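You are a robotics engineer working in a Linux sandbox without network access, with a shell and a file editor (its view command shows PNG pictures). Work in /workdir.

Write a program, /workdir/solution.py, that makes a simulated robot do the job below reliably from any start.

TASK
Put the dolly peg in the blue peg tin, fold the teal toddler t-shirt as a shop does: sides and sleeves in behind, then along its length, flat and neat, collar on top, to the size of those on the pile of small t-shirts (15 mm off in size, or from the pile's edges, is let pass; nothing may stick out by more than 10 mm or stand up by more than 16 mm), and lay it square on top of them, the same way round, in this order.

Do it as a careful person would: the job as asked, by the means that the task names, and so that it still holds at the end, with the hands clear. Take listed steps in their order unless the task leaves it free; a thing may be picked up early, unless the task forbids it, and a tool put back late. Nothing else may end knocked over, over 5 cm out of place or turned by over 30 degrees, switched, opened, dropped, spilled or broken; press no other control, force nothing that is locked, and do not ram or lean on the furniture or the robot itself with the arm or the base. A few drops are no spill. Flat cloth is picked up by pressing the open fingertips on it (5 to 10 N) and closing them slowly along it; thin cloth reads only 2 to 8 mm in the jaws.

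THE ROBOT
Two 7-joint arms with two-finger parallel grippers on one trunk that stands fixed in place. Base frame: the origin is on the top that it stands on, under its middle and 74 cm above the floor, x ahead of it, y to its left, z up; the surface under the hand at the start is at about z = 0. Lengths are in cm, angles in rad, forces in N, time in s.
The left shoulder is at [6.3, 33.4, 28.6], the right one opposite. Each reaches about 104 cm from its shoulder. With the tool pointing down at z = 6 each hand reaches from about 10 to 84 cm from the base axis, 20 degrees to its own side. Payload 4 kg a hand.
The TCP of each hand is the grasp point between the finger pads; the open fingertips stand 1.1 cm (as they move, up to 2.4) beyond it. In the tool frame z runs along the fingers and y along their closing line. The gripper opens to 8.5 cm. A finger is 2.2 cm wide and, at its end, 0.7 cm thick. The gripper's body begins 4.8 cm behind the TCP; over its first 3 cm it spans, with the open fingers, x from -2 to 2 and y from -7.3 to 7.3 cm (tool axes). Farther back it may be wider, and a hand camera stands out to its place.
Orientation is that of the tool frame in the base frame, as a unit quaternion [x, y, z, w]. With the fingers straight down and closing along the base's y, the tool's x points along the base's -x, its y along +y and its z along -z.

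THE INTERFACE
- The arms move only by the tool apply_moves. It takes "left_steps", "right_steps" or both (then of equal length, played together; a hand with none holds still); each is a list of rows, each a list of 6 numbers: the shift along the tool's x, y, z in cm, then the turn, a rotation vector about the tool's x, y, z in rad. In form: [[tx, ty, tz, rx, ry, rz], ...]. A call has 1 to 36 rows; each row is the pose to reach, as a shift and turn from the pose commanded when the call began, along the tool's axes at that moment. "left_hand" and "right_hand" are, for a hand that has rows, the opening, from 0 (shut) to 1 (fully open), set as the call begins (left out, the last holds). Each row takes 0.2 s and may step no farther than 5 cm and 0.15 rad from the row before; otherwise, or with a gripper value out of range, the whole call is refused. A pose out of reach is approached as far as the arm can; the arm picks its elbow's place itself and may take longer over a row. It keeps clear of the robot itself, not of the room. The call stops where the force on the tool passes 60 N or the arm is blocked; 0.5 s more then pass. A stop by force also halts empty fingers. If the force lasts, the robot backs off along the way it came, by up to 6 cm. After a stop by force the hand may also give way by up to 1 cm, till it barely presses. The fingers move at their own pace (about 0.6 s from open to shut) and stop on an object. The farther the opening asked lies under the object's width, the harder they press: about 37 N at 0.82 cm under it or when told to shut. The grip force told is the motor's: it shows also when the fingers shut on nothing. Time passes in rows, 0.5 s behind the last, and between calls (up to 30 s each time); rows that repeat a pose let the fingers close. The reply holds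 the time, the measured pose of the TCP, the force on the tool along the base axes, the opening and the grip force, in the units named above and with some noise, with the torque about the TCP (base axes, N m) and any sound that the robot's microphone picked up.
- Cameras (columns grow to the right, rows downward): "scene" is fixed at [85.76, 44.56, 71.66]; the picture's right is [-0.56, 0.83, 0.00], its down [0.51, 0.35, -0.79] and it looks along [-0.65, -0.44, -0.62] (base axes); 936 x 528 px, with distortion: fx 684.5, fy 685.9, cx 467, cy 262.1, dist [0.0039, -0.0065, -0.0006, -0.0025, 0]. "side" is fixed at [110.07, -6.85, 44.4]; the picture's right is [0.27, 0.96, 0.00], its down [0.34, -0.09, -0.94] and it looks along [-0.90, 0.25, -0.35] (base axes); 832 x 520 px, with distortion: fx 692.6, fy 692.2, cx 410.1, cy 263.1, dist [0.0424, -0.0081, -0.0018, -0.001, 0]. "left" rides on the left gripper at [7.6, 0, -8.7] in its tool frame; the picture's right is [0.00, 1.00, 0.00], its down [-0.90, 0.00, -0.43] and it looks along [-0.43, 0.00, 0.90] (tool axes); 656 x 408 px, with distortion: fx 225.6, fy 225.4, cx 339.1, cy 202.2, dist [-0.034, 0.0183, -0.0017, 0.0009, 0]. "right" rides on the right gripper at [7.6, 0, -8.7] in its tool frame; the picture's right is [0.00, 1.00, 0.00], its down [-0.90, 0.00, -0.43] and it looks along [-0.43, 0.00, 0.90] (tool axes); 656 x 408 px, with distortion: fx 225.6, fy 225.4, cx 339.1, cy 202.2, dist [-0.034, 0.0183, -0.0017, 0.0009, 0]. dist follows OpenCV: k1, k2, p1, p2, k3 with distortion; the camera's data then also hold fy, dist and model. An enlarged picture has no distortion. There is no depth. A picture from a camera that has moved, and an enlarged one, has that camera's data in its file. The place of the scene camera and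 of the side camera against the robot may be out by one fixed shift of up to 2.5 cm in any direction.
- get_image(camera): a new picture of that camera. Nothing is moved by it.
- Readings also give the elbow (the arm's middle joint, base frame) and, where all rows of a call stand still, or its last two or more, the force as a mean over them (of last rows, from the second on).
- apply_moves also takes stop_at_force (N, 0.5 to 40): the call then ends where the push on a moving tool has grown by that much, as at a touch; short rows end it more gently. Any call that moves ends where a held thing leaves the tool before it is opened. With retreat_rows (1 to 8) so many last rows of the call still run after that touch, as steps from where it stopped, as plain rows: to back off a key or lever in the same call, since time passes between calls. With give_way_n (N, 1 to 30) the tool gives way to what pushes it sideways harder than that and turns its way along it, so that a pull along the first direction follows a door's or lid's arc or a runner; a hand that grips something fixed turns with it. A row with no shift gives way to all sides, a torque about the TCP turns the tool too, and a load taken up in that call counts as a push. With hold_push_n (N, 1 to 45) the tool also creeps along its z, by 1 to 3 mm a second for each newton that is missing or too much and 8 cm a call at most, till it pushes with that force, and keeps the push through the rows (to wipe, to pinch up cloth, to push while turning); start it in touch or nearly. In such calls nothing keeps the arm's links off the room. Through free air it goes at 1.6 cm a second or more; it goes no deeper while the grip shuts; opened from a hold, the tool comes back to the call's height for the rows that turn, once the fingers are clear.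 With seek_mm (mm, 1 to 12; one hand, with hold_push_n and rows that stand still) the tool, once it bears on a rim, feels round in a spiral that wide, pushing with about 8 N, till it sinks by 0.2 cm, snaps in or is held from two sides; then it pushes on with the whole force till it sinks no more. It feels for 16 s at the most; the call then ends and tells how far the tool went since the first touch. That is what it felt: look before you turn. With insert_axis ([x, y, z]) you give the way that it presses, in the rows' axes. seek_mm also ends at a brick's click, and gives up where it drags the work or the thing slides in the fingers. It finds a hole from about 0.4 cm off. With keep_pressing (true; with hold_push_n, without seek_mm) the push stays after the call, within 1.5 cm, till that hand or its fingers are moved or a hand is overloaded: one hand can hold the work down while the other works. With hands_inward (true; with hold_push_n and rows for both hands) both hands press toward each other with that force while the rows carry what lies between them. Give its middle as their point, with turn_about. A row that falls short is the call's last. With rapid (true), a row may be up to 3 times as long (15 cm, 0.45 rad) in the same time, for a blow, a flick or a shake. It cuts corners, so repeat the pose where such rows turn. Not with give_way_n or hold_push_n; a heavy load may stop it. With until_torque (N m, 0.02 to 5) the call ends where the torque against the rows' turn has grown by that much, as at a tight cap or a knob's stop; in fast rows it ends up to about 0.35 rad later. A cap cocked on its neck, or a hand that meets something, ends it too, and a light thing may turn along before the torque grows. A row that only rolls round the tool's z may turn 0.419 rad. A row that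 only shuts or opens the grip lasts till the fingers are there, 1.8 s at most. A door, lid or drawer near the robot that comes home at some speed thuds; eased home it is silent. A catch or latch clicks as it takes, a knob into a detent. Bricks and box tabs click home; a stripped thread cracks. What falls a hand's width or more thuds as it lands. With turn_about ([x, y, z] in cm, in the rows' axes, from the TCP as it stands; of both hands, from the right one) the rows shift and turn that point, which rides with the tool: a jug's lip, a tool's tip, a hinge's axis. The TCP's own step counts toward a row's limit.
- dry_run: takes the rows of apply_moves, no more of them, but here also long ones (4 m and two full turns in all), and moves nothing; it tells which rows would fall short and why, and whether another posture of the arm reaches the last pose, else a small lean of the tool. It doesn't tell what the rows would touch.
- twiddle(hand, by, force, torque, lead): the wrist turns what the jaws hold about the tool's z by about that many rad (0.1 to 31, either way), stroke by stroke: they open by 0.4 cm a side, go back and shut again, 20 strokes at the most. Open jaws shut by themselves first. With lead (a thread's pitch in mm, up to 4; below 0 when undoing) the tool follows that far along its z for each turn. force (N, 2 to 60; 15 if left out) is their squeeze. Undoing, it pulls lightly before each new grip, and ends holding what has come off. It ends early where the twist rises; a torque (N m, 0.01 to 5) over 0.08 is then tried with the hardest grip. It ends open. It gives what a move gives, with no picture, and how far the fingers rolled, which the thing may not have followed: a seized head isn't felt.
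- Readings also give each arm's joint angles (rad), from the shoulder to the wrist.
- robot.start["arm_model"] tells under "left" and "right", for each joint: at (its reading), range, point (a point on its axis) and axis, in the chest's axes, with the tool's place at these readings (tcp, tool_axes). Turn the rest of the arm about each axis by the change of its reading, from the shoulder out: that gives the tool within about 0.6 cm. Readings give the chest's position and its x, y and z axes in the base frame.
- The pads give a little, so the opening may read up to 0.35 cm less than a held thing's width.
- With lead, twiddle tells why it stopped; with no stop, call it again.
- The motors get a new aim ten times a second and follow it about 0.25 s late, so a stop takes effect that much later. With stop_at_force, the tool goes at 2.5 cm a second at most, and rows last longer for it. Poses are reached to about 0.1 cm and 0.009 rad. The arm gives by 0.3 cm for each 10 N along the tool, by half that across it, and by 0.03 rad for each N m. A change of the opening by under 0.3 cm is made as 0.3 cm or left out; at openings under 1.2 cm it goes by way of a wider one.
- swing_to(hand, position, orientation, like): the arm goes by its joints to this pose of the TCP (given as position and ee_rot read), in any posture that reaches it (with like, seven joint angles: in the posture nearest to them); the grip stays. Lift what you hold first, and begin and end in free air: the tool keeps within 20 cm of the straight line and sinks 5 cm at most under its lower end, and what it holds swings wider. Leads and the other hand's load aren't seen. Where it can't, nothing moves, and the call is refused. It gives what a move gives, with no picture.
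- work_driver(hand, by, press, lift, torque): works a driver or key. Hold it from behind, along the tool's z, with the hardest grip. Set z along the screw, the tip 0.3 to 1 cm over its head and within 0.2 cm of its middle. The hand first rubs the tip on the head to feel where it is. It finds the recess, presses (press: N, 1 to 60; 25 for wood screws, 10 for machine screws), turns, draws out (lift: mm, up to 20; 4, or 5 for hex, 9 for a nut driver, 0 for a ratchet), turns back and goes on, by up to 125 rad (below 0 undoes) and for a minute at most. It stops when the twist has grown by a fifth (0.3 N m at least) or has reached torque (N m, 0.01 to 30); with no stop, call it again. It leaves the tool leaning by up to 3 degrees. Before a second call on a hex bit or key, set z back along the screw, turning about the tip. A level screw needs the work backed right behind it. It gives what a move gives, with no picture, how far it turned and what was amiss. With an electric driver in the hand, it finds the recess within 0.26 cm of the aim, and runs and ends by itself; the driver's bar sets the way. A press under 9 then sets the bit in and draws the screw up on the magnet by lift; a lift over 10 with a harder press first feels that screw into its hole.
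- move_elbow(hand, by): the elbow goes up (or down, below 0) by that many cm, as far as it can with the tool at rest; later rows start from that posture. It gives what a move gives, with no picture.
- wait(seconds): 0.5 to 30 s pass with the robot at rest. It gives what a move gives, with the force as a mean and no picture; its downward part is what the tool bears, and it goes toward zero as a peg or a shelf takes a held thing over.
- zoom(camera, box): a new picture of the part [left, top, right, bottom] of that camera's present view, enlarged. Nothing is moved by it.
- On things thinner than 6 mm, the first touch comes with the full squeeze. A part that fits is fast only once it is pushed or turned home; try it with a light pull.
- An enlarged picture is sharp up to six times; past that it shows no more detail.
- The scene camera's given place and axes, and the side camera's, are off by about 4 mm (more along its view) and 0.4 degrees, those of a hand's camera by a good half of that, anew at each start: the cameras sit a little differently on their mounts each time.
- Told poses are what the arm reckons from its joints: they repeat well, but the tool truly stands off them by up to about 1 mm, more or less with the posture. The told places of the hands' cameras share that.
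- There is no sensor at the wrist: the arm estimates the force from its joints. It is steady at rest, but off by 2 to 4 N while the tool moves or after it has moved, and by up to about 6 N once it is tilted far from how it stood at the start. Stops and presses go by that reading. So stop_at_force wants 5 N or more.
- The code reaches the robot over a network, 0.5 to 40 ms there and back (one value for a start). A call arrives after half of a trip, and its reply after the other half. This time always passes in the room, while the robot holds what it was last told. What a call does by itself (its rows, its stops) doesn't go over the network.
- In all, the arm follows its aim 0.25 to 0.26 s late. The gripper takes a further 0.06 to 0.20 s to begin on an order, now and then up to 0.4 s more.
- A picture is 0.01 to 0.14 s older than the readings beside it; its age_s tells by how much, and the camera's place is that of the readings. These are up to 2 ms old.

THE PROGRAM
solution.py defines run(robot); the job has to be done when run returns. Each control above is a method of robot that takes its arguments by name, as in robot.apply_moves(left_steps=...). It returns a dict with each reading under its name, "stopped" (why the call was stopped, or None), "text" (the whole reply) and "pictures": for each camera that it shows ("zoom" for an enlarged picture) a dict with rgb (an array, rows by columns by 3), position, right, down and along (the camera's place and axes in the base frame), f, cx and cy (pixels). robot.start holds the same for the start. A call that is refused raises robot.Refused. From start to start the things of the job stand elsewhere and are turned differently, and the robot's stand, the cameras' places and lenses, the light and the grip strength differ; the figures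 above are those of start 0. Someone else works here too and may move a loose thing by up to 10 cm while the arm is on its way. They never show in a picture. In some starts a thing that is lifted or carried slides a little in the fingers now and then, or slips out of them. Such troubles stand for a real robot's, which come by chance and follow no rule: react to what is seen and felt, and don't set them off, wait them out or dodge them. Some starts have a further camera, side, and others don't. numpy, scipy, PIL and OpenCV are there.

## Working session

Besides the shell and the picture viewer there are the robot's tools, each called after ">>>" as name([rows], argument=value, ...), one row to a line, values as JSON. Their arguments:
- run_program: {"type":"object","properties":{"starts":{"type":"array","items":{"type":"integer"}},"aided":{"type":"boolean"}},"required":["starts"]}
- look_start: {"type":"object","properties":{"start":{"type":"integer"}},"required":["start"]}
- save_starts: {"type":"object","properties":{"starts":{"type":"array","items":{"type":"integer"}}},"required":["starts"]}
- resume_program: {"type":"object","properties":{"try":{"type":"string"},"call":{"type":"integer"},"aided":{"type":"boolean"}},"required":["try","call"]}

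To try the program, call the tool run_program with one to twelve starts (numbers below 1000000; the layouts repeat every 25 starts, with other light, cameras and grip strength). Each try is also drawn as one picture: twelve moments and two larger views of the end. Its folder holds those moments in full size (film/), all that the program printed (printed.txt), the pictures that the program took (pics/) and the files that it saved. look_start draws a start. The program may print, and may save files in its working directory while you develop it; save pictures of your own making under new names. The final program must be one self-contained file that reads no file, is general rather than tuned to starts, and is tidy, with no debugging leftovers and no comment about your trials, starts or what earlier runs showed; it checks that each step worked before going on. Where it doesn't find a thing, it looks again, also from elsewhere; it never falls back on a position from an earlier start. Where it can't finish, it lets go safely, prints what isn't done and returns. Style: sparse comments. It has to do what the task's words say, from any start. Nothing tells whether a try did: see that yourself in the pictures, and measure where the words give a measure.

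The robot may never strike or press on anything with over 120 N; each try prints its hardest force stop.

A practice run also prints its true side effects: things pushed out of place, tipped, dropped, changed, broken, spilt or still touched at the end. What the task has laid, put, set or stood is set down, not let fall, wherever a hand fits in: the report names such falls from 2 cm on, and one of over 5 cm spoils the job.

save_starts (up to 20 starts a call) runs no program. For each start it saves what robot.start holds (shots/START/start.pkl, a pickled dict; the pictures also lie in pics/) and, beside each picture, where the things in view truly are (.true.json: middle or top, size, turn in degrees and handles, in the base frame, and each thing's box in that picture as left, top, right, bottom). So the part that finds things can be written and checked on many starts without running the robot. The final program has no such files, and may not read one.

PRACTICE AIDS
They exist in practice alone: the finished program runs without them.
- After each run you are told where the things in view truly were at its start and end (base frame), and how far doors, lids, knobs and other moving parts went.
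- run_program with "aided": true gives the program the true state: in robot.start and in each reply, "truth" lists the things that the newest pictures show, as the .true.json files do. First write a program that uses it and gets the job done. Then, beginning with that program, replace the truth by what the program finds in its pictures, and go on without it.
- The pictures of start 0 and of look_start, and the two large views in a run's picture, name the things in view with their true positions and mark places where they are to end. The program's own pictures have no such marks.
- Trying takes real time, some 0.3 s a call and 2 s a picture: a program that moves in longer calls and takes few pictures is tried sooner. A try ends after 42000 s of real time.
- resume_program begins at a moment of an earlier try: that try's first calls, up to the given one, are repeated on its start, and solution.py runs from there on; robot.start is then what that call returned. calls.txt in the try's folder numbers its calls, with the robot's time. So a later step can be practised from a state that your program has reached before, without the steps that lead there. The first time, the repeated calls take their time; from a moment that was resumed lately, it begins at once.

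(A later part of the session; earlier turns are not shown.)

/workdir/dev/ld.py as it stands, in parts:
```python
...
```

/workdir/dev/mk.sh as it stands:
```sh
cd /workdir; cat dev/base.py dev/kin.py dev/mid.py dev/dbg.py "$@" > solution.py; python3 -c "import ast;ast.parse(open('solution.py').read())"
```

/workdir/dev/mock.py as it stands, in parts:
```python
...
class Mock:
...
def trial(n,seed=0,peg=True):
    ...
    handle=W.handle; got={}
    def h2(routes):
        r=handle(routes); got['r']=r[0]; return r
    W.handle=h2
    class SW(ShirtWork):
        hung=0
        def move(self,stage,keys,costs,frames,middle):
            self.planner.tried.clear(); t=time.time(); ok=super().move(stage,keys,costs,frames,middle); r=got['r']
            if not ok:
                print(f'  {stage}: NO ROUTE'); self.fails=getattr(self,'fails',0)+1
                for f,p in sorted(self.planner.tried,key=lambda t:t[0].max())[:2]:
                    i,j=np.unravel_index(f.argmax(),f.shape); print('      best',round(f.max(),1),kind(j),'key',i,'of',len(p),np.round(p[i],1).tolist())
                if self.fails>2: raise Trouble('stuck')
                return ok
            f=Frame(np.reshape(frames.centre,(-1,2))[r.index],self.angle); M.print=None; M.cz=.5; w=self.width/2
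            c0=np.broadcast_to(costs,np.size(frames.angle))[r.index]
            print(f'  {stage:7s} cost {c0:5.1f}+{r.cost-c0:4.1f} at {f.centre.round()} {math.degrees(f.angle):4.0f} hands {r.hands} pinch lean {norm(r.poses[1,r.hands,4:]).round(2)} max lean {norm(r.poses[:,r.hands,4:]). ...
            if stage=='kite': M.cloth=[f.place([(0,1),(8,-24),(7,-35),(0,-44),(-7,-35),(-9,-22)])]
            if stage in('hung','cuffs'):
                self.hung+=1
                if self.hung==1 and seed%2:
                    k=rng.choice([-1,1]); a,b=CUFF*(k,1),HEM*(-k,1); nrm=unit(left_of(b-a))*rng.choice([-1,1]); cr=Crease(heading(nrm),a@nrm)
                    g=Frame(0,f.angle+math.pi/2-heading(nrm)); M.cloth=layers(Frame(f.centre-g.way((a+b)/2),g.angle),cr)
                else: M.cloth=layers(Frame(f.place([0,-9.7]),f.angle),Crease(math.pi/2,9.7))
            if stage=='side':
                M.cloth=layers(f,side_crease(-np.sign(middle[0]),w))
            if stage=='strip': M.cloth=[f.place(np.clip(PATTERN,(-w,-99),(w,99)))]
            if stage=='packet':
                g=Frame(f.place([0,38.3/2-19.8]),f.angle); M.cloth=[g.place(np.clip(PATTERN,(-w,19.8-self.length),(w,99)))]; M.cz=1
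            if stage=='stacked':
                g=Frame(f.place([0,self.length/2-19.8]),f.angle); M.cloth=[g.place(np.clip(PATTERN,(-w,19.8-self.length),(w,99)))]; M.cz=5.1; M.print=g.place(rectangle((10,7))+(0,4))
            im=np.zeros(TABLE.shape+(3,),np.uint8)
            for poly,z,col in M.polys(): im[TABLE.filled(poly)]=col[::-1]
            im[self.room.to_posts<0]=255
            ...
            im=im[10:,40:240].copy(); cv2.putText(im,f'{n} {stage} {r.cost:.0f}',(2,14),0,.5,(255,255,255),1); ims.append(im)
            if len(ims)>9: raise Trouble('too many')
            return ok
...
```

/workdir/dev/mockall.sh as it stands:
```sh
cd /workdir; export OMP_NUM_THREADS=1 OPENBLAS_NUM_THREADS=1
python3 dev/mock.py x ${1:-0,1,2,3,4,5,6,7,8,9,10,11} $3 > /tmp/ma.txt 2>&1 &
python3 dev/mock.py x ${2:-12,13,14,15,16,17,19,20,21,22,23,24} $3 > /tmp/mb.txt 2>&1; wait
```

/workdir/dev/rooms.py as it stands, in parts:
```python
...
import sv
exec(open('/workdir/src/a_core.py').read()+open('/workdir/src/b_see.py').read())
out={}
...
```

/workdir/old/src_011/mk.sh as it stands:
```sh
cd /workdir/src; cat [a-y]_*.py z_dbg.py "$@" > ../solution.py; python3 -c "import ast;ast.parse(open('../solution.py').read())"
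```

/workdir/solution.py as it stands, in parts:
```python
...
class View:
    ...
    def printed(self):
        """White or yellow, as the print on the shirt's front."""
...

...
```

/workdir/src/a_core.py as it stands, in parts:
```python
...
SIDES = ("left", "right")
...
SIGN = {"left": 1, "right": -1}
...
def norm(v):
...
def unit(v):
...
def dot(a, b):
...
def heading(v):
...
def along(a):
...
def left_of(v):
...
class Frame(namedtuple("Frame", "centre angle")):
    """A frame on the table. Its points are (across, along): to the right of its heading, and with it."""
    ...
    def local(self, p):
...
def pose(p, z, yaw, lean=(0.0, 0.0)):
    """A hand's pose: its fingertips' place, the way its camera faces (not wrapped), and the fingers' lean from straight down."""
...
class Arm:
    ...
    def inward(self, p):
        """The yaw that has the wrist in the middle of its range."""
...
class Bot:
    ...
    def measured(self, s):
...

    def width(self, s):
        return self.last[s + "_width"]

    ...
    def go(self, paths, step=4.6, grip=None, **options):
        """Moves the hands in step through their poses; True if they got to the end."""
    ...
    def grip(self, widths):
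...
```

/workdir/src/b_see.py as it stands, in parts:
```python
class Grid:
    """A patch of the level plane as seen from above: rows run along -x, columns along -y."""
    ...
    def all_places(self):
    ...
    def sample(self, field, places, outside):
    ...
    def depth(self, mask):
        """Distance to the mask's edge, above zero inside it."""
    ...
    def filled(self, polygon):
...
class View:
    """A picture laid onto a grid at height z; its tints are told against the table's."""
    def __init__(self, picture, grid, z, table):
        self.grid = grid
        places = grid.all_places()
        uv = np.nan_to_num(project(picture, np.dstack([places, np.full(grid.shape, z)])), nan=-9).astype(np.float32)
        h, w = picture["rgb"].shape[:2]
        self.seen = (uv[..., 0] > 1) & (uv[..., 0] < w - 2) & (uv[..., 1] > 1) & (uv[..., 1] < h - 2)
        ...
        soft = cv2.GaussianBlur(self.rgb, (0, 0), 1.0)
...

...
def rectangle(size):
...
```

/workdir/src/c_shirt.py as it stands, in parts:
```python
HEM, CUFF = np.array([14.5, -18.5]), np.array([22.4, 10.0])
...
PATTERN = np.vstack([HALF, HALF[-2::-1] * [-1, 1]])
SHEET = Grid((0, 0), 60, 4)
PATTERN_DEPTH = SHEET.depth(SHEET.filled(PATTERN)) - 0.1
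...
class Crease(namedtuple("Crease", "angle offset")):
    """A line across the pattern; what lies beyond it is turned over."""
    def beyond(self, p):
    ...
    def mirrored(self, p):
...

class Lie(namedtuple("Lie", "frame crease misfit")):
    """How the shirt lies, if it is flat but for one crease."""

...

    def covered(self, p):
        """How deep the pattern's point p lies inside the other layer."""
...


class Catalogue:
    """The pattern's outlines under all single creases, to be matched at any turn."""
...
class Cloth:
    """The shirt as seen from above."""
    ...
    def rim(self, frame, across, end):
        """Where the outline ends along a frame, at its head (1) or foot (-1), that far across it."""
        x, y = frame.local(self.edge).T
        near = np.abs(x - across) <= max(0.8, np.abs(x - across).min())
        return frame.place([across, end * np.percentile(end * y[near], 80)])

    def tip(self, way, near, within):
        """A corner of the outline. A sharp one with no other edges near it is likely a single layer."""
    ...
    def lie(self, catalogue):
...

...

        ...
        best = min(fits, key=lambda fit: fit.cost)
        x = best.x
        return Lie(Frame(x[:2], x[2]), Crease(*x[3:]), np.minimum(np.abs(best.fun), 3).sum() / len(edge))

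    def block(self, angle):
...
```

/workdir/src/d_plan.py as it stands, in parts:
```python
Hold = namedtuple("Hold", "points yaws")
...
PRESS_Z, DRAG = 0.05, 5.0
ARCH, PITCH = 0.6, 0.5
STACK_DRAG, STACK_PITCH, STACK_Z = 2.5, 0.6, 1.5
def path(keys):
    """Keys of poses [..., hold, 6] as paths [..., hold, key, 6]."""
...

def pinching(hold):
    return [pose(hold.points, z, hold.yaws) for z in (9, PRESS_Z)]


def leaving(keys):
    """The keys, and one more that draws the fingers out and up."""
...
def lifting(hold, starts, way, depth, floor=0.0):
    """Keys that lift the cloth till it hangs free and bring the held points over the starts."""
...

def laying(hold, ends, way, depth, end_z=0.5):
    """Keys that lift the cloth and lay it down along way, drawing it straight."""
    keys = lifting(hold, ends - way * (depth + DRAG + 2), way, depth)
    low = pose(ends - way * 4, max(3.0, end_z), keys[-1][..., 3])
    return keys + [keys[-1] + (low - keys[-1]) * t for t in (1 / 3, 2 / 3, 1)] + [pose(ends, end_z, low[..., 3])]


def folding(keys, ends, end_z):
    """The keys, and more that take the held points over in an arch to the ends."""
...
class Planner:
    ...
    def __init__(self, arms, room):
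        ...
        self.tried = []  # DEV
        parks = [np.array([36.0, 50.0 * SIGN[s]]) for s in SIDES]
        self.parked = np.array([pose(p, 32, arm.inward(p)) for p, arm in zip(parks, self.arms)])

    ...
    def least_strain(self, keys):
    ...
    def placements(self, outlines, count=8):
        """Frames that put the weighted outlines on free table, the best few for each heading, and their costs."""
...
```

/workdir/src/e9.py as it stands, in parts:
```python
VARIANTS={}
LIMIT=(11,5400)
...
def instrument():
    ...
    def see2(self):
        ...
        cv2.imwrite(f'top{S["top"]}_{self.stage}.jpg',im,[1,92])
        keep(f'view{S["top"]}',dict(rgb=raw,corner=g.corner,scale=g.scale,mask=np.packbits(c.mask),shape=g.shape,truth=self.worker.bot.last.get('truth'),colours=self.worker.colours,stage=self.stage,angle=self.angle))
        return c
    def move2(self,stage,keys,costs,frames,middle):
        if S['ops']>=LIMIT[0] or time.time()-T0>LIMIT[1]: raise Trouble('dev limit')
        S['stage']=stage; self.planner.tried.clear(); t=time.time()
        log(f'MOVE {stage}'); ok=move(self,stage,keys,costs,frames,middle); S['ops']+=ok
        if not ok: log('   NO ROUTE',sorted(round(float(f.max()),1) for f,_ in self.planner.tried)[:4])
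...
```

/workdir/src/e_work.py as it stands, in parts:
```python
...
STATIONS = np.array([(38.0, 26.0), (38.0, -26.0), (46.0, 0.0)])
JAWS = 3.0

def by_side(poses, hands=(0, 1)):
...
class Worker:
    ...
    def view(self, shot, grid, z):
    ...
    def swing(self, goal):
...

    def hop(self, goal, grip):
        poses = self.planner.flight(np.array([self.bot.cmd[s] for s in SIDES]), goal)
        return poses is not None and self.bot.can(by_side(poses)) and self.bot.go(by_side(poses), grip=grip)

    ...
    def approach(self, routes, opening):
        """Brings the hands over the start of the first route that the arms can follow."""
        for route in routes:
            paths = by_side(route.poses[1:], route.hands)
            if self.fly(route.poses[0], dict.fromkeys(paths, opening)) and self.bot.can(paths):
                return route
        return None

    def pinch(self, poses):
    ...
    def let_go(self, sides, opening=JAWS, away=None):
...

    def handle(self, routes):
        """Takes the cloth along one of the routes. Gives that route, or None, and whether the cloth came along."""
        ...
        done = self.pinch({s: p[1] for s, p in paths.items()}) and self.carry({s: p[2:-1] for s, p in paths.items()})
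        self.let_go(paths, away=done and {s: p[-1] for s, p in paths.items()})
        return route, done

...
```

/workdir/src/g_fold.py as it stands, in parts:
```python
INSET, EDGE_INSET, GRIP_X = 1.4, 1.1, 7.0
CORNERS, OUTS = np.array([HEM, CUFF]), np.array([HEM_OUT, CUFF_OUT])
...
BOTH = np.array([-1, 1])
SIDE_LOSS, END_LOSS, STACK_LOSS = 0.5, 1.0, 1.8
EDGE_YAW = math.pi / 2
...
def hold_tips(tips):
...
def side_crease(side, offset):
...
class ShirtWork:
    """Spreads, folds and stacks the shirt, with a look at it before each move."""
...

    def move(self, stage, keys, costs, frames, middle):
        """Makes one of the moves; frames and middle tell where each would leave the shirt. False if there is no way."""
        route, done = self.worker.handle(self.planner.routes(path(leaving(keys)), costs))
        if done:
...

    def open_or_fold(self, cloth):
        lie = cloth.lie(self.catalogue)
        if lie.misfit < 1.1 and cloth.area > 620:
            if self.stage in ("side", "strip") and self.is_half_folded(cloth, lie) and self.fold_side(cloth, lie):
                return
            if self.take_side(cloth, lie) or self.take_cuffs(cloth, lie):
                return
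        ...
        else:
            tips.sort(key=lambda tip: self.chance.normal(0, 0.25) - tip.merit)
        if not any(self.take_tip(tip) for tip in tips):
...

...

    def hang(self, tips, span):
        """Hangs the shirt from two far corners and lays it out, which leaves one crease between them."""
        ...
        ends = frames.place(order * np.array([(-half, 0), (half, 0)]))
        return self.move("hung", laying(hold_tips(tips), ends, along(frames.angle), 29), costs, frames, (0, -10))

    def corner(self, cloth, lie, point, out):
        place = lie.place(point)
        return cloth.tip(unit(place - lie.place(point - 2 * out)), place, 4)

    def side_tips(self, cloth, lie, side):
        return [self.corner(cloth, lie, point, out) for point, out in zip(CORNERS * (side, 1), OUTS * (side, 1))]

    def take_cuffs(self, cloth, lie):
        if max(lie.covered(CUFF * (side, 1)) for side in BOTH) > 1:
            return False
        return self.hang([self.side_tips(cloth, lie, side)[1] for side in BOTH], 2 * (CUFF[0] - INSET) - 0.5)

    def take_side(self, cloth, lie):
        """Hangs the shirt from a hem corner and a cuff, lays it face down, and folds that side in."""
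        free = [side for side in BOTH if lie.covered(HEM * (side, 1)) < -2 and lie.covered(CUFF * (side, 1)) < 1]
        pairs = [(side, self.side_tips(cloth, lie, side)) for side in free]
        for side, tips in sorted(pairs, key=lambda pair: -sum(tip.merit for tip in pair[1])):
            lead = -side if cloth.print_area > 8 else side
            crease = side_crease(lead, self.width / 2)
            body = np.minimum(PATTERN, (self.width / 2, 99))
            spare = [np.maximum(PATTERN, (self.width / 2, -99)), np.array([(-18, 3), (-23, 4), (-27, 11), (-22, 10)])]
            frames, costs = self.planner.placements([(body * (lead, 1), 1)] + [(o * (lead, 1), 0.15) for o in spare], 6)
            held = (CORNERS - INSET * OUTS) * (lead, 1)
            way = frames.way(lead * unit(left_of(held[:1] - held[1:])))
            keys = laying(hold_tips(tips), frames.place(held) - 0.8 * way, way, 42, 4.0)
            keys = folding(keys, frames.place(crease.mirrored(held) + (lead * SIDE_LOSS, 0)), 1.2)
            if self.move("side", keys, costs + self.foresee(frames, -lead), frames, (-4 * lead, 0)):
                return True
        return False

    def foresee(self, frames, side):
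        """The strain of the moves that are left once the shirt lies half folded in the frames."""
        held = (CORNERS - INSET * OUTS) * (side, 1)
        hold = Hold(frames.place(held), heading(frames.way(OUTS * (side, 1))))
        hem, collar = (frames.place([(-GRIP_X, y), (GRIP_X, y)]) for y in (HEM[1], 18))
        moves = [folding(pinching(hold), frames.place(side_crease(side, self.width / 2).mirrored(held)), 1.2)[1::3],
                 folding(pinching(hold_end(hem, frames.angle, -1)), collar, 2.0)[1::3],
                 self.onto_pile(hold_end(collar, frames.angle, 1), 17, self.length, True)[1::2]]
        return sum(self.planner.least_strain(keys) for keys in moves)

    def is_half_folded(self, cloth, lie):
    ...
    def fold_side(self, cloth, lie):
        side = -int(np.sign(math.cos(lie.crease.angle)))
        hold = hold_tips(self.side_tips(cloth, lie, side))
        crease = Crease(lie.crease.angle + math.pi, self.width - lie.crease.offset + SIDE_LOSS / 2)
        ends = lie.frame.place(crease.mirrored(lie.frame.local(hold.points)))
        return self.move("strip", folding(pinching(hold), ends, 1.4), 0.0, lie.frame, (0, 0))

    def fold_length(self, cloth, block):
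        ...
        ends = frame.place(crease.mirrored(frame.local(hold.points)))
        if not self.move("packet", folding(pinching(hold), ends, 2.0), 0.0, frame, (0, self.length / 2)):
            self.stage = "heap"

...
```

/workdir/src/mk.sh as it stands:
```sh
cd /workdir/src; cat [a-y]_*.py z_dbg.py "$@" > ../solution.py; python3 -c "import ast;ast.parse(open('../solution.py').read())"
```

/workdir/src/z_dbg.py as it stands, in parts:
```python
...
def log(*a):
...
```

View /workdir/v/s.jpg

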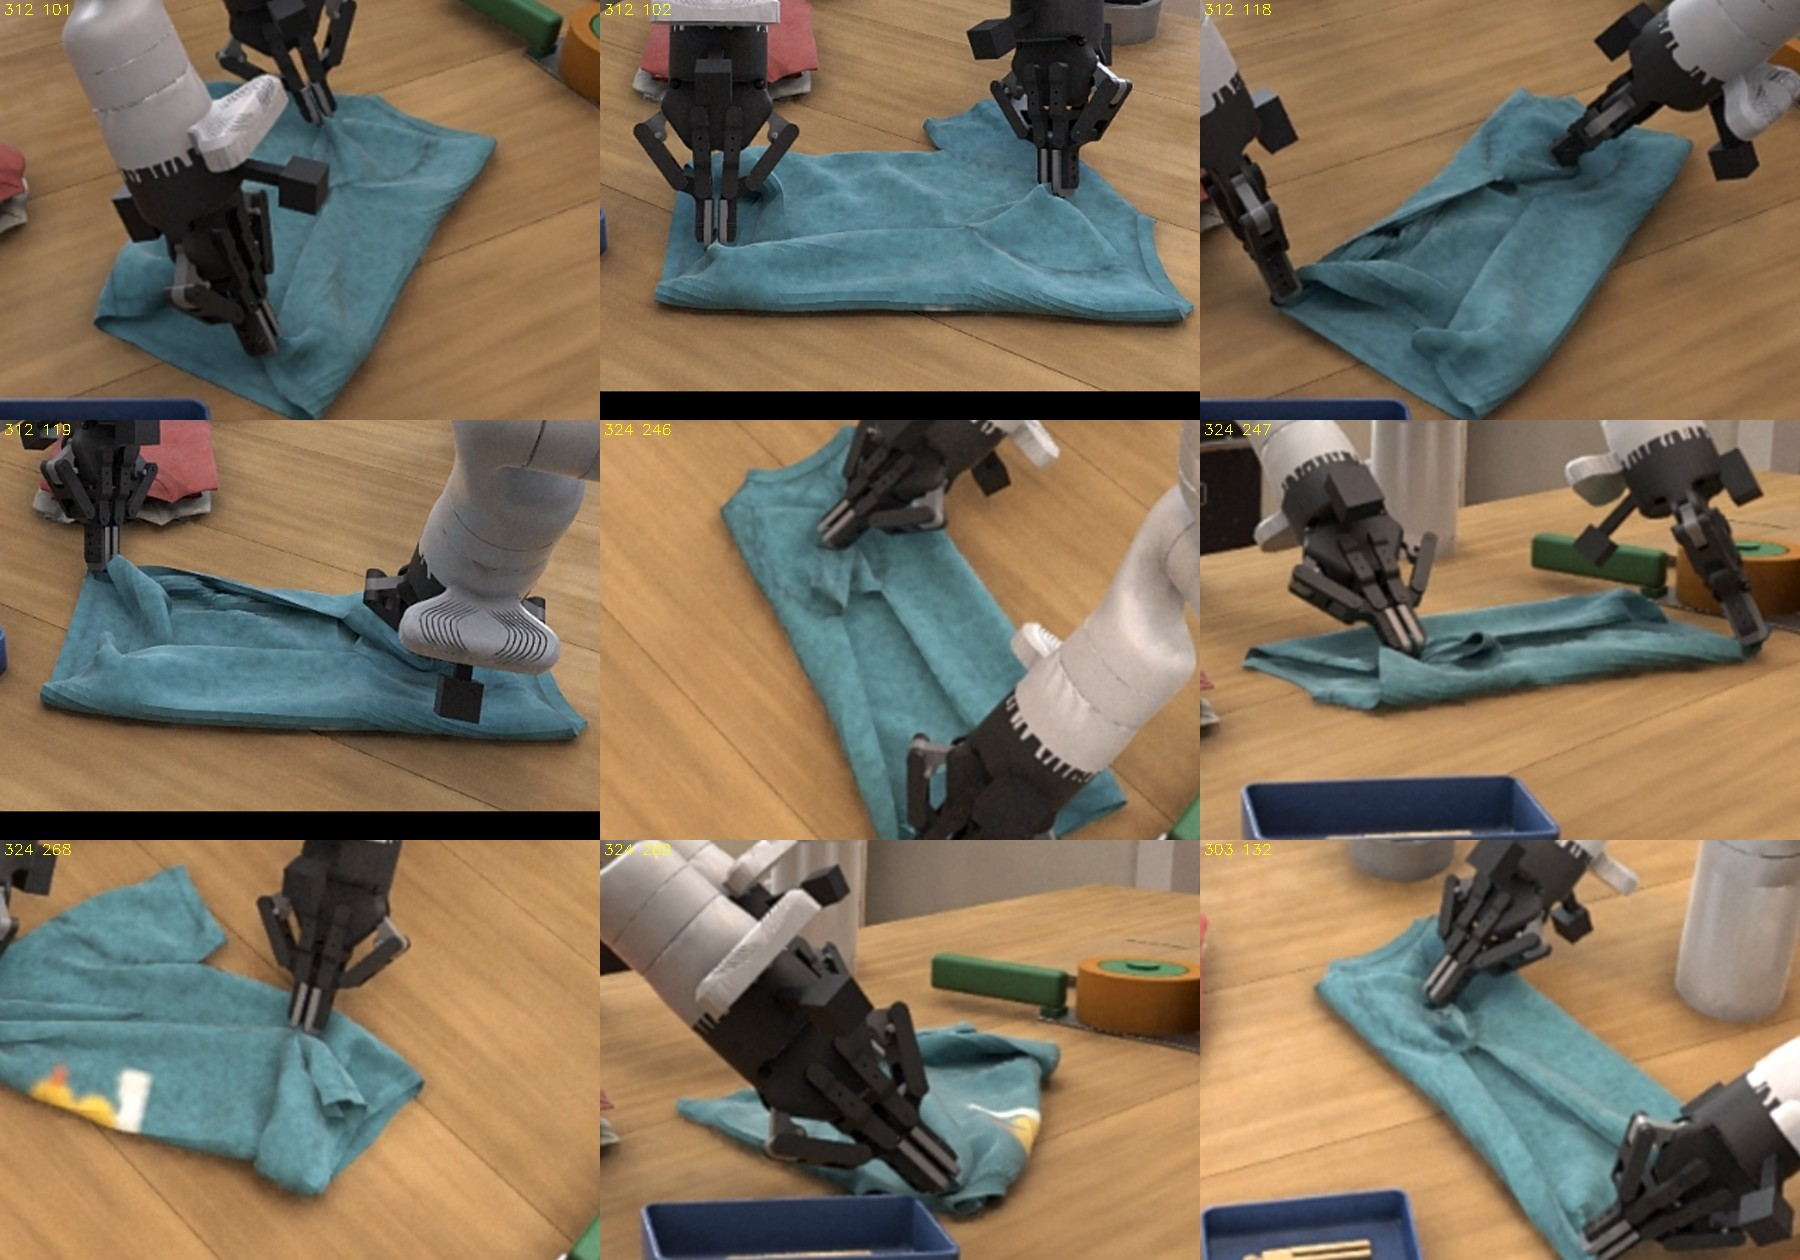

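```bash
cd /workdir; mkdir -p old/src_014; cp src/* old/src_014/; python3 - <<'EOF'
import re
def sub(f,a,b,n=1):
    s=open(f).read(); assert a in s,(f,a); open(f,'w').write(s.replace(a,b) if n==0 else s.replace(a,b,n))
# core
sub('src/a_core.py','''    def width(self, s):''','''    def resync(self):
        """In free air: takes up where the hands are, if that isn't where they were sent."""
        for s in SIDES:
            miss = self.measured(s) - self.cmd[s]
            if norm(miss[:3]) > 0.6 or norm(miss[3:]) > 0.035:
                self.cmd[s] = self.measured(s)

    def contorted(self, s):
        return abs(self.last[s + "_joint angles"][2]) > 1.2

    def width(self, s):''')
sub('src/d_plan.py','''np.array([36.0, 50.0 * SIGN[s]])''','''np.array([46.0, 51.0 * SIGN[s]])''')
sub('src/d_plan.py','''pose(p, 32, arm.inward(p))''','''pose(p, 26, arm.inward(p))''')
sub('src/e_work.py','''    def hop(self, goal, grip):
''','''    def hop(self, goal, grip):
        self.bot.resync()
''')
sub('src/e_work.py','''        for route in routes:
            paths = by_side(route.poses[1:], route.hands)
''','''        for route in routes:
            for s, park in zip(SIDES, self.planner.parked):
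                if self.bot.contorted(s) and self.bot.cmd[s][2] > 15:
                    self.bot.swing(s, park)
            paths = by_side(route.poses[1:], route.hands)
''')
sub('src/e_work.py','''    def handle(self, routes):''','''    def handle(self, routes, wipe=0.0):''')
sub('src/e_work.py','''        self.let_go(paths, away=done and {s: p[-1] for s, p in paths.items()})
''','''        if done and wipe:
            self.bot.grip(dict.fromkeys(paths, WIPE_JAWS))
            self.bot.go({s: [p[-2] - pose(wipe * unit(p[-2, 4:]), 0, 0)] for s, p in paths.items()}, step=1.5)
        self.let_go(paths, away=done and {s: p[-1] for s, p in paths.items()})
''')
sub('src/e_work.py','JAWS = 3.0','JAWS, WIPE_JAWS = 3.0, 1.3')
sub('src/d_plan.py','''def pinching(hold):
    return [pose(hold.points, z, hold.yaws) for z in (9, PRESS_Z)]''','''def pinching(hold, lean=(0.0, 0.0)):
    return [pose(hold.points - np.multiply(lean, z), z, hold.yaws, lean) for z in (9, PRESS_Z)]''')
sub('src/d_plan.py','''def laying(hold, ends, way, depth, end_z=0.5):
    """Keys that lift the cloth and lay it down along way, drawing it straight."""
    keys = lifting(hold, ends - way * (depth + DRAG + 2), way, depth)
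''','''def laying(hold, ends, way, depth, end_z=0.5, rock=0.0):
    """Keys that lift the cloth and lay it down along way, drawing it straight. Rocking raises the second hand for a while."""
    keys = lifting(hold, ends - way * (depth + DRAG + 2), way, depth)
    if rock:
        for i in (3, 4, 5):
            arm = keys[i][..., :2] - keys[i][..., :2].mean(-2, keepdims=True)
            keys[i] = keys[i] + pose(arm * (math.cos(rock) - 1), norm(arm) * math.sin(rock) * np.array([-0.6, 1.4]), 0)
''')
# shirt
sub('src/c_shirt.py','''        x, y = frame.local(self.edge).T
        near = np.abs(x - across) <= max(0.8, np.abs(x - across).min())
        return frame.place([across, end * np.percentile(end * y[near], 80)])''','''        line = frame.place(np.c_[np.full(240, across), end * np.linspace(0, 24, 240)])
        return line[np.flatnonzero(np.r_[True, self.depth(line[1:]) > 0])[-1]]''')
sub('src/c_shirt.py','''    def covered(self, p):''','''    def under(self, place):
        """The points of the pattern that lie at a place, one for each layer."""
        p = self.frame.local(place)
        layers = np.array([p, self.crease.mirrored(p)])
        depths = SHEET.sample(PATTERN_DEPTH, layers, -30)
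        return layers[depths >= min(-1.5, depths.max())]

    def covered(self, p):''')
s=open('src/g_fold.py').read()
i=s.index('    def corner(self, cloth'); j=s.index('    def foresee')
s=s[:i]+'''    def corner(self, cloth, lie, point, out):
        place = lie.place(point)
        return cloth.tip(unit(place - lie.place(point - 2 * out)), place, 4)

    def side_tips(self, cloth, lie, side):
        return [self.corner(cloth, lie, point, out) for point, out in zip(CORNERS * (side, 1), OUTS * (side, 1))]

    def span(self, lie, tips):
        """How far apart the hands may go without straining any layer that they hold."""
        a, b = (lie.under(point) for point in hold_tips(tips).points)
        return norm(a[:, None] - b).min()

    def spread(self, cloth, lie):
        """Hangs the shirt from two free corners that have its crease fall open."""
        tips = {side: self.side_tips(cloth, lie, side) for side in BOTH}
        miss = {side: np.array([norm(tip.point - lie.place(p)) for tip, p in zip(tips[side], CORNERS * (side, 1))]) for side in BOTH}
        cover = {side: np.array([lie.covered(p) for p in CORNERS * (side, 1)]) for side in BOTH}
        creased = lie.crease.beyond(PATTERN).max() > 1.5
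        fall = along(lie.crease.angle)
        log('        corners miss', miss, 'cover', cover, 'creased', creased)  # DEV
        sides = [side for side in BOTH if cover[side][0] < -1 and cover[side][1] < 1 and miss[side][0] < 3.5]
        sides.sort(key=lambda side: miss[side].sum() - sum(tip.merit for tip in tips[side]))
        for side in sides:
            if not creased or dot(fall, (-0.96 * side, 0.27)) > 0.6:
                if self.take_side(cloth, lie, side, tips[side], miss[side].max() < 2 and lie.misfit < 0.7):
                    return True
        if all(cover[side][0] < -1 and miss[side][0] < 3.5 for side in BOTH) and (not creased or fall[1] > -0.3):
            if self.take_hem(lie, [tips[side][0] for side in BOTH]):
                return True
        if ROCK and self.stage == "hung":  # DEV
            for side in sides:  # DEV
                if self.take_side(cloth, lie, side, tips[side], False, ROCK):  # DEV
                    return True  # DEV
        cuffs = [tips[side][1] for side in BOTH]
        if max(cover[side][1] for side in BOTH) < 2 and self.stage != "cuffs":
            return self.hang(cuffs, self.span(lie, cuffs), "cuffs")
        return False

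    def take_hem(self, lie, tips):
        """Hangs the shirt from its hem and lays it out."""
        frames, costs = self.planner.placements([(np.clip(PATTERN, -HEM[0] * np.array([1, 9]), HEM[0] * np.array([1, 9])), 1), (PATTERN, 0.3)], 5)
        costs += np.min([self.planner.least_strain(pinching(self.side_hold(frames, side))) for side in BOTH], 0)
        frames, costs = Frame(*(np.r_[a, a] for a in frames)), np.r_[costs, costs]
        order = np.repeat(BOTH, len(costs) // 2)[:, None, None]
        half = self.span(lie, tips) / 2
        ends = frames.place(order * np.array([(-half, 0), (half, 0)]) + (0, HEM[1] + 1))
        return self.move("open", laying(hold_tips(tips), ends, -along(frames.angle), 39), costs, frames, (0, 0))

    def side_hold(self, frames, side):
        return Hold(frames.place((CORNERS - INSET * OUTS) * (side, 1)), heading(frames.way(OUTS * (side, 1))))

    def take_side(self, cloth, lie, side, tips, fold, rock=0.0):
        """Hangs the shirt from a hem corner and a cuff, lays it face down, and folds that side in if it is a clean hold."""
        lead = -side if cloth.print_area > 12 else side
        body = np.minimum(PATTERN, (self.width / 2, 99))
        spare = [np.maximum(PATTERN, (self.width / 2, -99)), np.array([(-18, 3), (-23, 4), (-27, 11), (-22, 10)])]
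        frames, costs = self.planner.placements([(body * (lead, 1), 1)] + [(o * (lead, 1), 0.15) for o in spare], 6)
        held = (CORNERS - INSET * OUTS) * (lead, 1)
        way = frames.way(lead * unit(left_of(held[:1] - held[1:])))
        if not fold:
            held[1] = held[0] + unit(held[1] - held[0]) * self.span(lie, tips)
            keys = laying(hold_tips(tips), frames.place(held), way, 42, 0.5, rock)
            return self.move("open", keys, costs + self.planner.least_strain(pinching(self.side_hold(frames, -lead))), frames, (0, 0))
        keys = laying(hold_tips(tips), frames.place(held), way, 42, 1.0)
        ends = side_crease(lead, self.width / 2).mirrored(held) + (lead * FIRST_LOSS, 0)
        return self.move("side", folding(keys, frames.place(ends), 1.2), costs + self.foresee(frames, -lead), frames, (-4 * lead, 0))

'''+s[j:]
s=s.replace('''        hold = Hold(frames.place(held), heading(frames.way(OUTS * (side, 1))))
        hem''','''        hold = self.side_hold(frames, side)
        hem''')
s=s.replace('''            if self.take_side(cloth, lie) or self.take_cuffs(cloth, lie):''','''            if self.spread(cloth, lie):''')
s=s.replace('def hang(self, tips, span):','def hang(self, tips, span, stage="hung"):').replace('self.move("hung", laying','self.move(stage, laying')
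s=s.replace('def move(self, stage, keys, costs, frames, middle):','def move(self, stage, keys, costs, frames, middle, wipe=0.0):').replace('path(leaving(keys)), costs))','path(leaving(keys)), costs), wipe)')
s=s.replace('SIDE_LOSS, END_LOSS','FIRST_LOSS, ROCK, WIPE, LEAN, PERP, FOLD_INSET = 2.0, 0.0, 0.0, 0.0, False, 1.4\nSIDE_LOSS, END_LOSS')
s=s.replace('''        hold = hold_tips(self.side_tips(cloth, lie, side))
        crease''','''        tips = self.side_tips(cloth, lie, side)
        hold = Hold(np.array([tip.point - FOLD_INSET * tip.out for tip in tips]), np.array([heading(tip.out) for tip in tips]) + PERP * math.pi / 2)
        crease''')
s=s.replace('folding(pinching(hold), ends, 1.4), 0.0, lie.frame, (0, 0))','folding(pinching(hold, lie.frame.way((-side * LEAN, 0))), ends, 1.4), 0.0, lie.frame, (0, 0), WIPE)')
s=s.replace('folding(pinching(hold), ends, 2.0), 0.0, frame, (0, self.length / 2))','folding(pinching(hold, along(frame.angle) * LEAN), ends, 2.0), 0.0, frame, (0, self.length / 2), WIPE)')
s=s.replace('if lie.misfit < 1.1 and cloth.area > 620:','if lie.misfit < 1.2 and cloth.area > 620:')
s=s.replace('''            tips.sort(key=lambda tip: self.chance.normal(0, 0.25) - tip.merit)''','''            trail = -along(self.angle) * (0.08 if self.stage in ("hung", "cuffs") else 0)
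            tips.sort(key=lambda tip: self.chance.normal(0, 0.25) - tip.merit - dot(tip.point, trail))''')
open('src/g_fold.py','w').write(s)
sub('src/e9.py','def move2(self,stage,keys,costs,frames,middle):','def move2(self,stage,*a):')
sub('src/e9.py','move(self,stage,keys,costs,frames,middle)','move(self,stage,*a)')
sub('src/e9.py',"colours=self.worker.colours,","colours=self.worker.colours,colour=c.view.table_is,")
sub('src/b_see.py','''        self.grid = grid
        places = grid.all_places()
        uv''','''        self.grid = grid
        self.table_is = table  # DEV
        places = grid.all_places()
        uv''')
EOF
cat > src/v1.txt <<'EOF'
SLACK=3.5; LIMIT=(12,5400)
def is_half_folded(self,cloth,lie): return lie.misfit<0.7 and cloth.print_area<8 and abs(math.sin(lie.crease.angle))<0.15 and abs(lie.crease.offset-self.width/2)<2.4
ShirtWork.is_half_folded=is_half_folded
_L=[327,334,337,347,349,352,359,362,374,377,384,387]
for i,n in enumerate(_L):
    VARIANTS[n]=dict(ROCK=[0,0,0,0,0.3,0,0,0,0.3,0.45,0,0.45][i],EDGE_YAW=[math.pi/2,0][i%2],PERP=i%2==0,FOLD_INSET=[0.6,1.2][i%2],PITCH=[0.55,0.85][i//2%2],ARCH=[0.45,0.3,0.7][i//4],
        LEAN=[0,0.4,0.4,0][i//2%4],WIPE=[4,0][(i//2+i//4)%2],FIRST_LOSS=[1,2,3][i%3],SIDE_LOSS=[1,2,3][i%3],STACK_PITCH=[0.85,0.6,0.3][(i//2)%3])
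EOF
sh src/mk.sh e9.py v1.txt
python3 - <<'EOF'
s=open('/workdir/dev/mock.py').read()
s=s.replace("def h2(routes):\n        r=handle(routes)","def h2(routes,*a):\n        r=handle(routes,*a)").replace("def move(self,stage,keys,costs,frames,middle):","def move(self,stage,keys,costs,frames,middle,*a):").replace("super().move(stage,keys,costs,frames,middle)","super().move(stage,keys,costs,frames,middle,*a)")
s=s.replace("if self.hung==1 and seed%2:","if stage=='hung':").replace("            if stage=='side':","            if stage=='open':\n                M.cloth=[f.place(PATTERN)]\n                if rng.random()<.5: M.print=f.place(rectangle((10,7))+(0,4))\n            if stage=='side':").replace("len(ims)>9","len(ims)>11").replace("TEAL=","def log(*a): pass\nTEAL=")
open('/workdir/dev/mock.py','w').write(s)
EOF
sh dev/mockall.sh 2,12 9,24 nopeg; cut -c1-170 /tmp/ma.txt /tmp/mb.txt
```

```text
layout 2
  kite    cost   0.1+ 0.1 at [59. 11.]   15 hands (1,) pinch lean [0.] max lean [0.2] end [0.] 8.4s
  hung    cost   0.1+ 0.0 at [51.  3.]  345 hands (1, 0) pinch lean [0. 0.] max lean [0. 0.] end [0. 0.] 3.2s
  cuffs   cost   0.1+ 0.0 at [51.  3.]  345 hands (1, 0) pinch lean [0. 0.] max lean [0. 0.] end [0. 0.] 2.2s
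  open    cost   0.1+ 0.0 at [41.  5.]  135 hands (0, 1) pinch lean [0.04 0.  ] max lean [0.06 0.03] end [0. 0.] 4.3s
  cuffs   cost   0.1+ 0.0 at [51.  3.]  345 hands (1, 0) pinch lean [0. 0.] max lean [0. 0.] end [0. 0.] 2.2s
  open    cost   0.1+ 0.0 at [41.  5.]  135 hands (0, 1) pinch lean [0.04 0.  ] max lean [0.06 0.03] end [0. 0.] 4.9s
  cuffs   cost   0.1+ 0.0 at [51.  3.]  345 hands (1, 0) pinch lean [0. 0.] max lean [0. 0.] end [0. 0.] 2.2s
  open    cost   0.1+ 0.0 at [41.  5.]  135 hands (0, 1) pinch lean [0.04 0.  ] max lean [0.06 0.03] end [0. 0.] 4.5s
  cuffs   cost   0.1+ 0.0 at [51.  3.]  345 hands (1, 0) pinch lean [0. 0.] max lean [0. 0.] end [0. 0.] 2.1s
  open    cost   0.1+ 0.0 at [41.  5.]  135 hands (0, 1) pinch lean [0.04 0.  ] max lean [0.06 0.03] end [0. 0.] 5.0s
  cuffs   cost   0.1+ 0.0 at [51.  3.]  345 hands (1, 0) pinch lean [0. 0.] max lean [0. 0.] end [0. 0.] 2.2s
  open    cost   0.1+ 0.0 at [41.  5.]  135 hands (0, 1) pinch lean [0.04 0.  ] max lean [0.06 0.03] end [0. 0.] 4.5s
2 TROUBLE too many calls 168 sim 269 cpu 59
layout 12
  kite    cost   0.0+ 0.1 at [61.  5.]   15 hands (1,) pinch lean [0.02] max lean [0.21] end [0.] 4.7s
  hung    cost   0.0+ 0.0 at [51. -3.]  345 hands (1, 0) pinch lean [0.   0.01] max lean [0.   0.06] end [0. 0.] 4.9s
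  cuffs   cost   0.0+ 0.0 at [51. -3.]  345 hands (1, 0) pinch lean [0. 0.] max lean [0. 0.] end [0. 0.] 2.1s
  open    cost   0.0+ 0.0 at [39. -1.]  135 hands (0, 1) pinch lean [0. 0.] max lean [0. 0.] end [0. 0.] 1.1s
  cuffs   cost   0.0+ 0.0 at [51. -3.]  345 hands (1, 0) pinch lean [0. 0.] max lean [0. 0.] end [0. 0.] 2.8s
  open    cost   0.0+ 0.0 at [39. -1.]  135 hands (0, 1) pinch lean [0. 0.] max lean [0. 0.] end [0. 0.] 1.2s
  side    cost   3.4+ 0.1 at [41.  3.]  165 hands (1, 0) pinch lean [0. 0.] max lean [0.5 0.5] end [0.5 0.5] 6.9s
  strip   cost   0.0+ 0.0 at [41.  3.]  165 hands (1, 0) pinch lean [0. 0.] max lean [0.49 0.5 ] end [0.49 0.5 ] 1.4s
  packet  cost   0.0+ 0.6 at [40.  3.]  165 hands (1, 0) pinch lean [0.08 0.08] max lean [0.59 0.26] end [0.57 0.21] 3.3s
  stacked cost   0.0+ 0.4 at [ 29. -31.]   31 hands (1, 0) pinch lean [0.12 0.03] max lean [0.61 0.61] end [0.6  0.61] 3.6s
12 done calls 153 sim 234 cpu 40
layout 9
  kite    cost   0.0+ 0.1 at [39. 27.]   90 hands (1,) pinch lean [0.02] max lean [0.2] end [0.01] 6.5s
  hung    cost   0.2+ 0.0 at [49.  5.]  345 hands (1, 0) pinch lean [0. 0.] max lean [0.   0.03] end [0.   0.01] 3.0s
  cuffs   cost   0.2+ 0.0 at [49.  5.]  345 hands (1, 0) pinch lean [0. 0.] max lean [0.   0.03] end [0. 0.] 5.2s
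  open    cost   0.1+ 0.1 at [37.  7.]  135 hands (0, 1) pinch lean [0.14 0.  ] max lean [0.21 0.04] end [0.   0.01] 4.5s
  side    cost   3.7+ 0.0 at [41.  7.]  120 hands (1, 0) pinch lean [0.01 0.  ] max lean [0.5 0.5] end [0.5 0.5] 7.9s
  strip   cost   0.0+ 0.0 at [41.  7.]  120 hands (1, 0) pinch lean [0. 0.] max lean [0.5 0.5] end [0.5 0.5] 0.6s
  packet  cost   0.0+ 0.2 at [41.  8.]  120 hands (1, 0) pinch lean [0.07 0.08] max lean [0.4  0.55] end [0.36 0.54] 3.1s
  stacked cost   0.0+ 0.4 at [ 19. -16.]   11 hands (1, 0) pinch lean [0.06 0.09] max lean [0.85 0.68] end [0.64 0.61] 3.1s
9 done calls 127 sim 201 cpu 41
layout 24
  kite    cost   0.0+ 0.1 at [61. -7.]  345 hands (0,) pinch lean [0.01] max lean [0.18] end [0.] 6.0s
  hung    cost   0.0+ 0.0 at [51. -3.]  345 hands (0, 1) pinch lean [0. 0.] max lean [0.   0.04] end [0. 0.] 5.2s
  cuffs   cost   0.0+ 0.0 at [51. -3.]  345 hands (1, 0) pinch lean [0. 0.] max lean [0. 0.] end [0. 0.] 2.4s
  open    cost   0.0+ 0.0 at [39. -1.]  150 hands (0, 1) pinch lean [0. 0.] max lean [0. 0.] end [0. 0.] 1.5s
  cuffs   cost   0.0+ 0.0 at [51. -3.]  345 hands (1, 0) pinch lean [0.06 0.  ] max lean [0.09 0.  ] end [0. 0.] 3.5s
  open    cost   0.0+ 0.0 at [39. -1.]  150 hands (0, 1) pinch lean [0. 0.] max lean [0. 0.] end [0. 0.] 1.3s
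  cuffs   cost   0.0+ 0.0 at [51. -3.]  345 hands (1, 0) pinch lean [0.06 0.  ] max lean [0.09 0.  ] end [0. 0.] 3.7s
  open    cost   0.0+ 0.0 at [39. -1.]  150 hands (0, 1) pinch lean [0. 0.] max lean [0. 0.] end [0. 0.] 1.7s
  cuffs   cost   0.0+ 0.0 at [51. -3.]  345 hands (1, 0) pinch lean [0.06 0.  ] max lean [0.09 0.  ] end [0. 0.] 3.3s
  open    cost   0.0+ 0.0 at [39. -1.]  150 hands (0, 1) pinch lean [0. 0.] max lean [0. 0.] end [0. 0.] 1.3s
  cuffs   cost   0.0+ 0.0 at [51. -3.]  345 hands (1, 0) pinch lean [0.06 0.  ] max lean [0.09 0.  ] end [0. 0.] 3.7s
  open    cost   0.0+ 0.0 at [39. -1.]  150 hands (0, 1) pinch lean [0. 0.] max lean [0. 0.] end [0. 0.] 1.2s
24 TROUBLE too many calls 168 sim 269 cpu 47
```

```bash
cd /workdir; python3 - <<'EOF'
def sub(f,a,b,n=1):
    s=open(f).read(); assert a in s,(f,a); open(f,'w').write(s.replace(a,b) if n==0 else s.replace(a,b,n))
sub('src/c_shirt.py','''        x = best.x
        return Lie(Frame(x[:2], x[2]), Crease(*x[3:]), ''','''        x = best.x
        crease = Crease(*x[3:]) if Crease(*x[3:]).beyond(PATTERN).max() > 2.5 else NO_CREASE
        return Lie(Frame(x[:2], x[2]), crease, ''')
sub('src/c_shirt.py','''class Lie(''','''NO_CREASE = Crease(0.0, 50.0)


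class Lie(''')
sub('src/g_fold.py','creased = lie.crease.beyond(PATTERN).max() > 1.5','creased = lie.crease is not NO_CREASE')
EOF
cat > /tmp/t.py <<'EOF'
exec(open('/workdir/dev/ld.py').read())
C=Catalogue()
for a in (135,150,20,77):
    g=Grid((40,0),28,8); v=View.__new__(View); v.grid=g; m=g.filled(Frame(np.array([40.,0]),math.radians(a)).place(PATTERN)); v.rgb=np.zeros(g.shape+(3,),np.float32)+100; v.seen=m; v.u=v.v=v.light=np.zeros(g.shape)
    print(Cloth(v,m).lie(C))
EOF
python3 /tmp/t.py; sh dev/mockall.sh 2 24 nopeg; cut -c1-170 /tmp/ma.txt /tmp/mb.txt | cut -c1-60
```

```text
Lie(frame=Frame(centre=array([40.  ,  0.07]), angle=np.float64(2.3569388220759384)), crease=Crease(angle=0.0, offset=50.0), misfit=np.float64(0.09437801768668332))
Lie(frame=Frame(centre=array([40.03,  0.06]), angle=np.float64(2.619600301593601)), crease=Crease(angle=0.0, offset=50.0), misfit=np.float64(0.05819647027146396))
Lie(frame=Frame(centre=array([40.08, -0.03]), angle=np.float64(0.34981681370424383)), crease=Crease(angle=0.0, offset=50.0), misfit=np.float64(0.08937009139610441))
Lie(frame=Frame(centre=array([40.05, -0.  ]), angle=np.float64(1.3439845065215617)), crease=Crease(angle=0.0, offset=50.0), misfit=np.float64(0.060072675133327744))
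layout 2
  kite    cost   0.1+ 0.1 at [59. 11.]   15 hands (1,) pinch
  hung    cost   0.1+ 0.0 at [51.  3.]  345 hands (1, 0) pin
  cuffs   cost   0.1+ 0.0 at [51.  3.]  345 hands (1, 0) pin
  open    cost   0.1+ 0.0 at [41.  5.]  135 hands (0, 1) pin
  side    cost   3.3+ 1.7 at [43. -1.]  120 hands (1, 0) pin
  strip   cost   0.0+ 0.0 at [43. -1.]  120 hands (1, 0) pin
  packet  cost   0.0+ 0.1 at [43. -0.]  120 hands (1, 0) pin
  stacked cost   0.0+ 0.3 at [ 22. -18.]   -1 hands (1, 0) p
2 done calls 128 sim 201 cpu 45
layout 24
  kite    cost   0.0+ 0.1 at [61. -7.]  345 hands (0,) pinch
  hung    cost   0.0+ 0.0 at [51. -3.]  345 hands (0, 1) pin
  cuffs   cost   0.0+ 0.0 at [51. -3.]  345 hands (1, 0) pin
  open    cost   0.0+ 0.0 at [39. -1.]  150 hands (0, 1) pin
  side    cost   3.5+ 0.0 at [43. -1.]  120 hands (1, 0) pin
  strip   cost   0.0+ 0.0 at [43. -1.]  120 hands (1, 0) pin
  packet  cost   0.0+ 0.1 at [43. -0.]  120 hands (1, 0) pin
  stacked cost   0.0+ 0.5 at [ 28. -29.]   29 hands (1, 0) p
24 done calls 125 sim 194 cpu 37
```

```bash
cd /workdir; sh src/mk.sh e9.py v1.txt; python3 -c "
import solution
for k,v in solution.VARIANTS.items(): print(k,*[f'{a}={b:.2f}' for a,b in v.items()])"; cat > dev/seq.sh <<'EOF'
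cd /workdir; for d in $(ls -d runs/$1_start* | sort -t t -k3 -n); do echo -n "${d##*start}: "; grep -E "^MOVE|NO ROUTE|pinch False|carry False|^end|Error" $d/log.txt | sed -E 's/.*pinch False.*/(p!)/; s/.*carry False.*/(c!)/; s/MOVE //; s/ +NO ROUTE.*/NR/' | tr '\n' ' '; tail -1 $d/printed.txt | cut -c1-60; done
EOF
```

```text
327 ROCK=0.00 EDGE_YAW=1.57 PERP=1.00 FOLD_INSET=0.60 PITCH=0.55 ARCH=0.45 LEAN=0.00 WIPE=4.00 FIRST_LOSS=1.00 SIDE_LOSS=1.00 STACK_PITCH=0.85
334 ROCK=0.00 EDGE_YAW=0.00 PERP=0.00 FOLD_INSET=1.20 PITCH=0.55 ARCH=0.45 LEAN=0.00 WIPE=4.00 FIRST_LOSS=2.00 SIDE_LOSS=2.00 STACK_PITCH=0.85
337 ROCK=0.00 EDGE_YAW=1.57 PERP=1.00 FOLD_INSET=0.60 PITCH=0.85 ARCH=0.45 LEAN=0.40 WIPE=0.00 FIRST_LOSS=3.00 SIDE_LOSS=3.00 STACK_PITCH=0.60
347 ROCK=0.00 EDGE_YAW=0.00 PERP=0.00 FOLD_INSET=1.20 PITCH=0.85 ARCH=0.45 LEAN=0.40 WIPE=0.00 FIRST_LOSS=1.00 SIDE_LOSS=1.00 STACK_PITCH=0.60
349 ROCK=0.30 EDGE_YAW=1.57 PERP=1.00 FOLD_INSET=0.60 PITCH=0.55 ARCH=0.30 LEAN=0.40 WIPE=0.00 FIRST_LOSS=2.00 SIDE_LOSS=2.00 STACK_PITCH=0.30
352 ROCK=0.00 EDGE_YAW=0.00 PERP=0.00 FOLD_INSET=1.20 PITCH=0.55 ARCH=0.30 LEAN=0.40 WIPE=0.00 FIRST_LOSS=3.00 SIDE_LOSS=3.00 STACK_PITCH=0.30
359 ROCK=0.00 EDGE_YAW=1.57 PERP=1.00 FOLD_INSET=0.60 PITCH=0.85 ARCH=0.30 LEAN=0.00 WIPE=4.00 FIRST_LOSS=1.00 SIDE_LOSS=1.00 STACK_PITCH=0.85
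362 ROCK=0.00 EDGE_YAW=0.00 PERP=0.00 FOLD_INSET=1.20 PITCH=0.85 ARCH=0.30 LEAN=0.00 WIPE=4.00 FIRST_LOSS=2.00 SIDE_LOSS=2.00 STACK_PITCH=0.85
374 ROCK=0.30 EDGE_YAW=1.57 PERP=1.00 FOLD_INSET=0.60 PITCH=0.55 ARCH=0.70 LEAN=0.00 WIPE=4.00 FIRST_LOSS=3.00 SIDE_LOSS=3.00 STACK_PITCH=0.60
377 ROCK=0.45 EDGE_YAW=0.00 PERP=0.00 FOLD_INSET=1.20 PITCH=0.55 ARCH=0.70 LEAN=0.00 WIPE=4.00 FIRST_LOSS=1.00 SIDE_LOSS=1.00 STACK_PITCH=0.60
384 ROCK=0.00 EDGE_YAW=1.57 PERP=1.00 FOLD_INSET=0.60 PITCH=0.85 ARCH=0.70 LEAN=0.40 WIPE=0.00 FIRST_LOSS=2.00 SIDE_LOSS=2.00 STACK_PITCH=0.30
387 ROCK=0.45 EDGE_YAW=0.00 PERP=0.00 FOLD_INSET=1.20 PITCH=0.85 ARCH=0.70 LEAN=0.40 WIPE=0.00 FIRST_LOSS=3.00 SIDE_LOSS=3.00 STACK_PITCH=0.30
```

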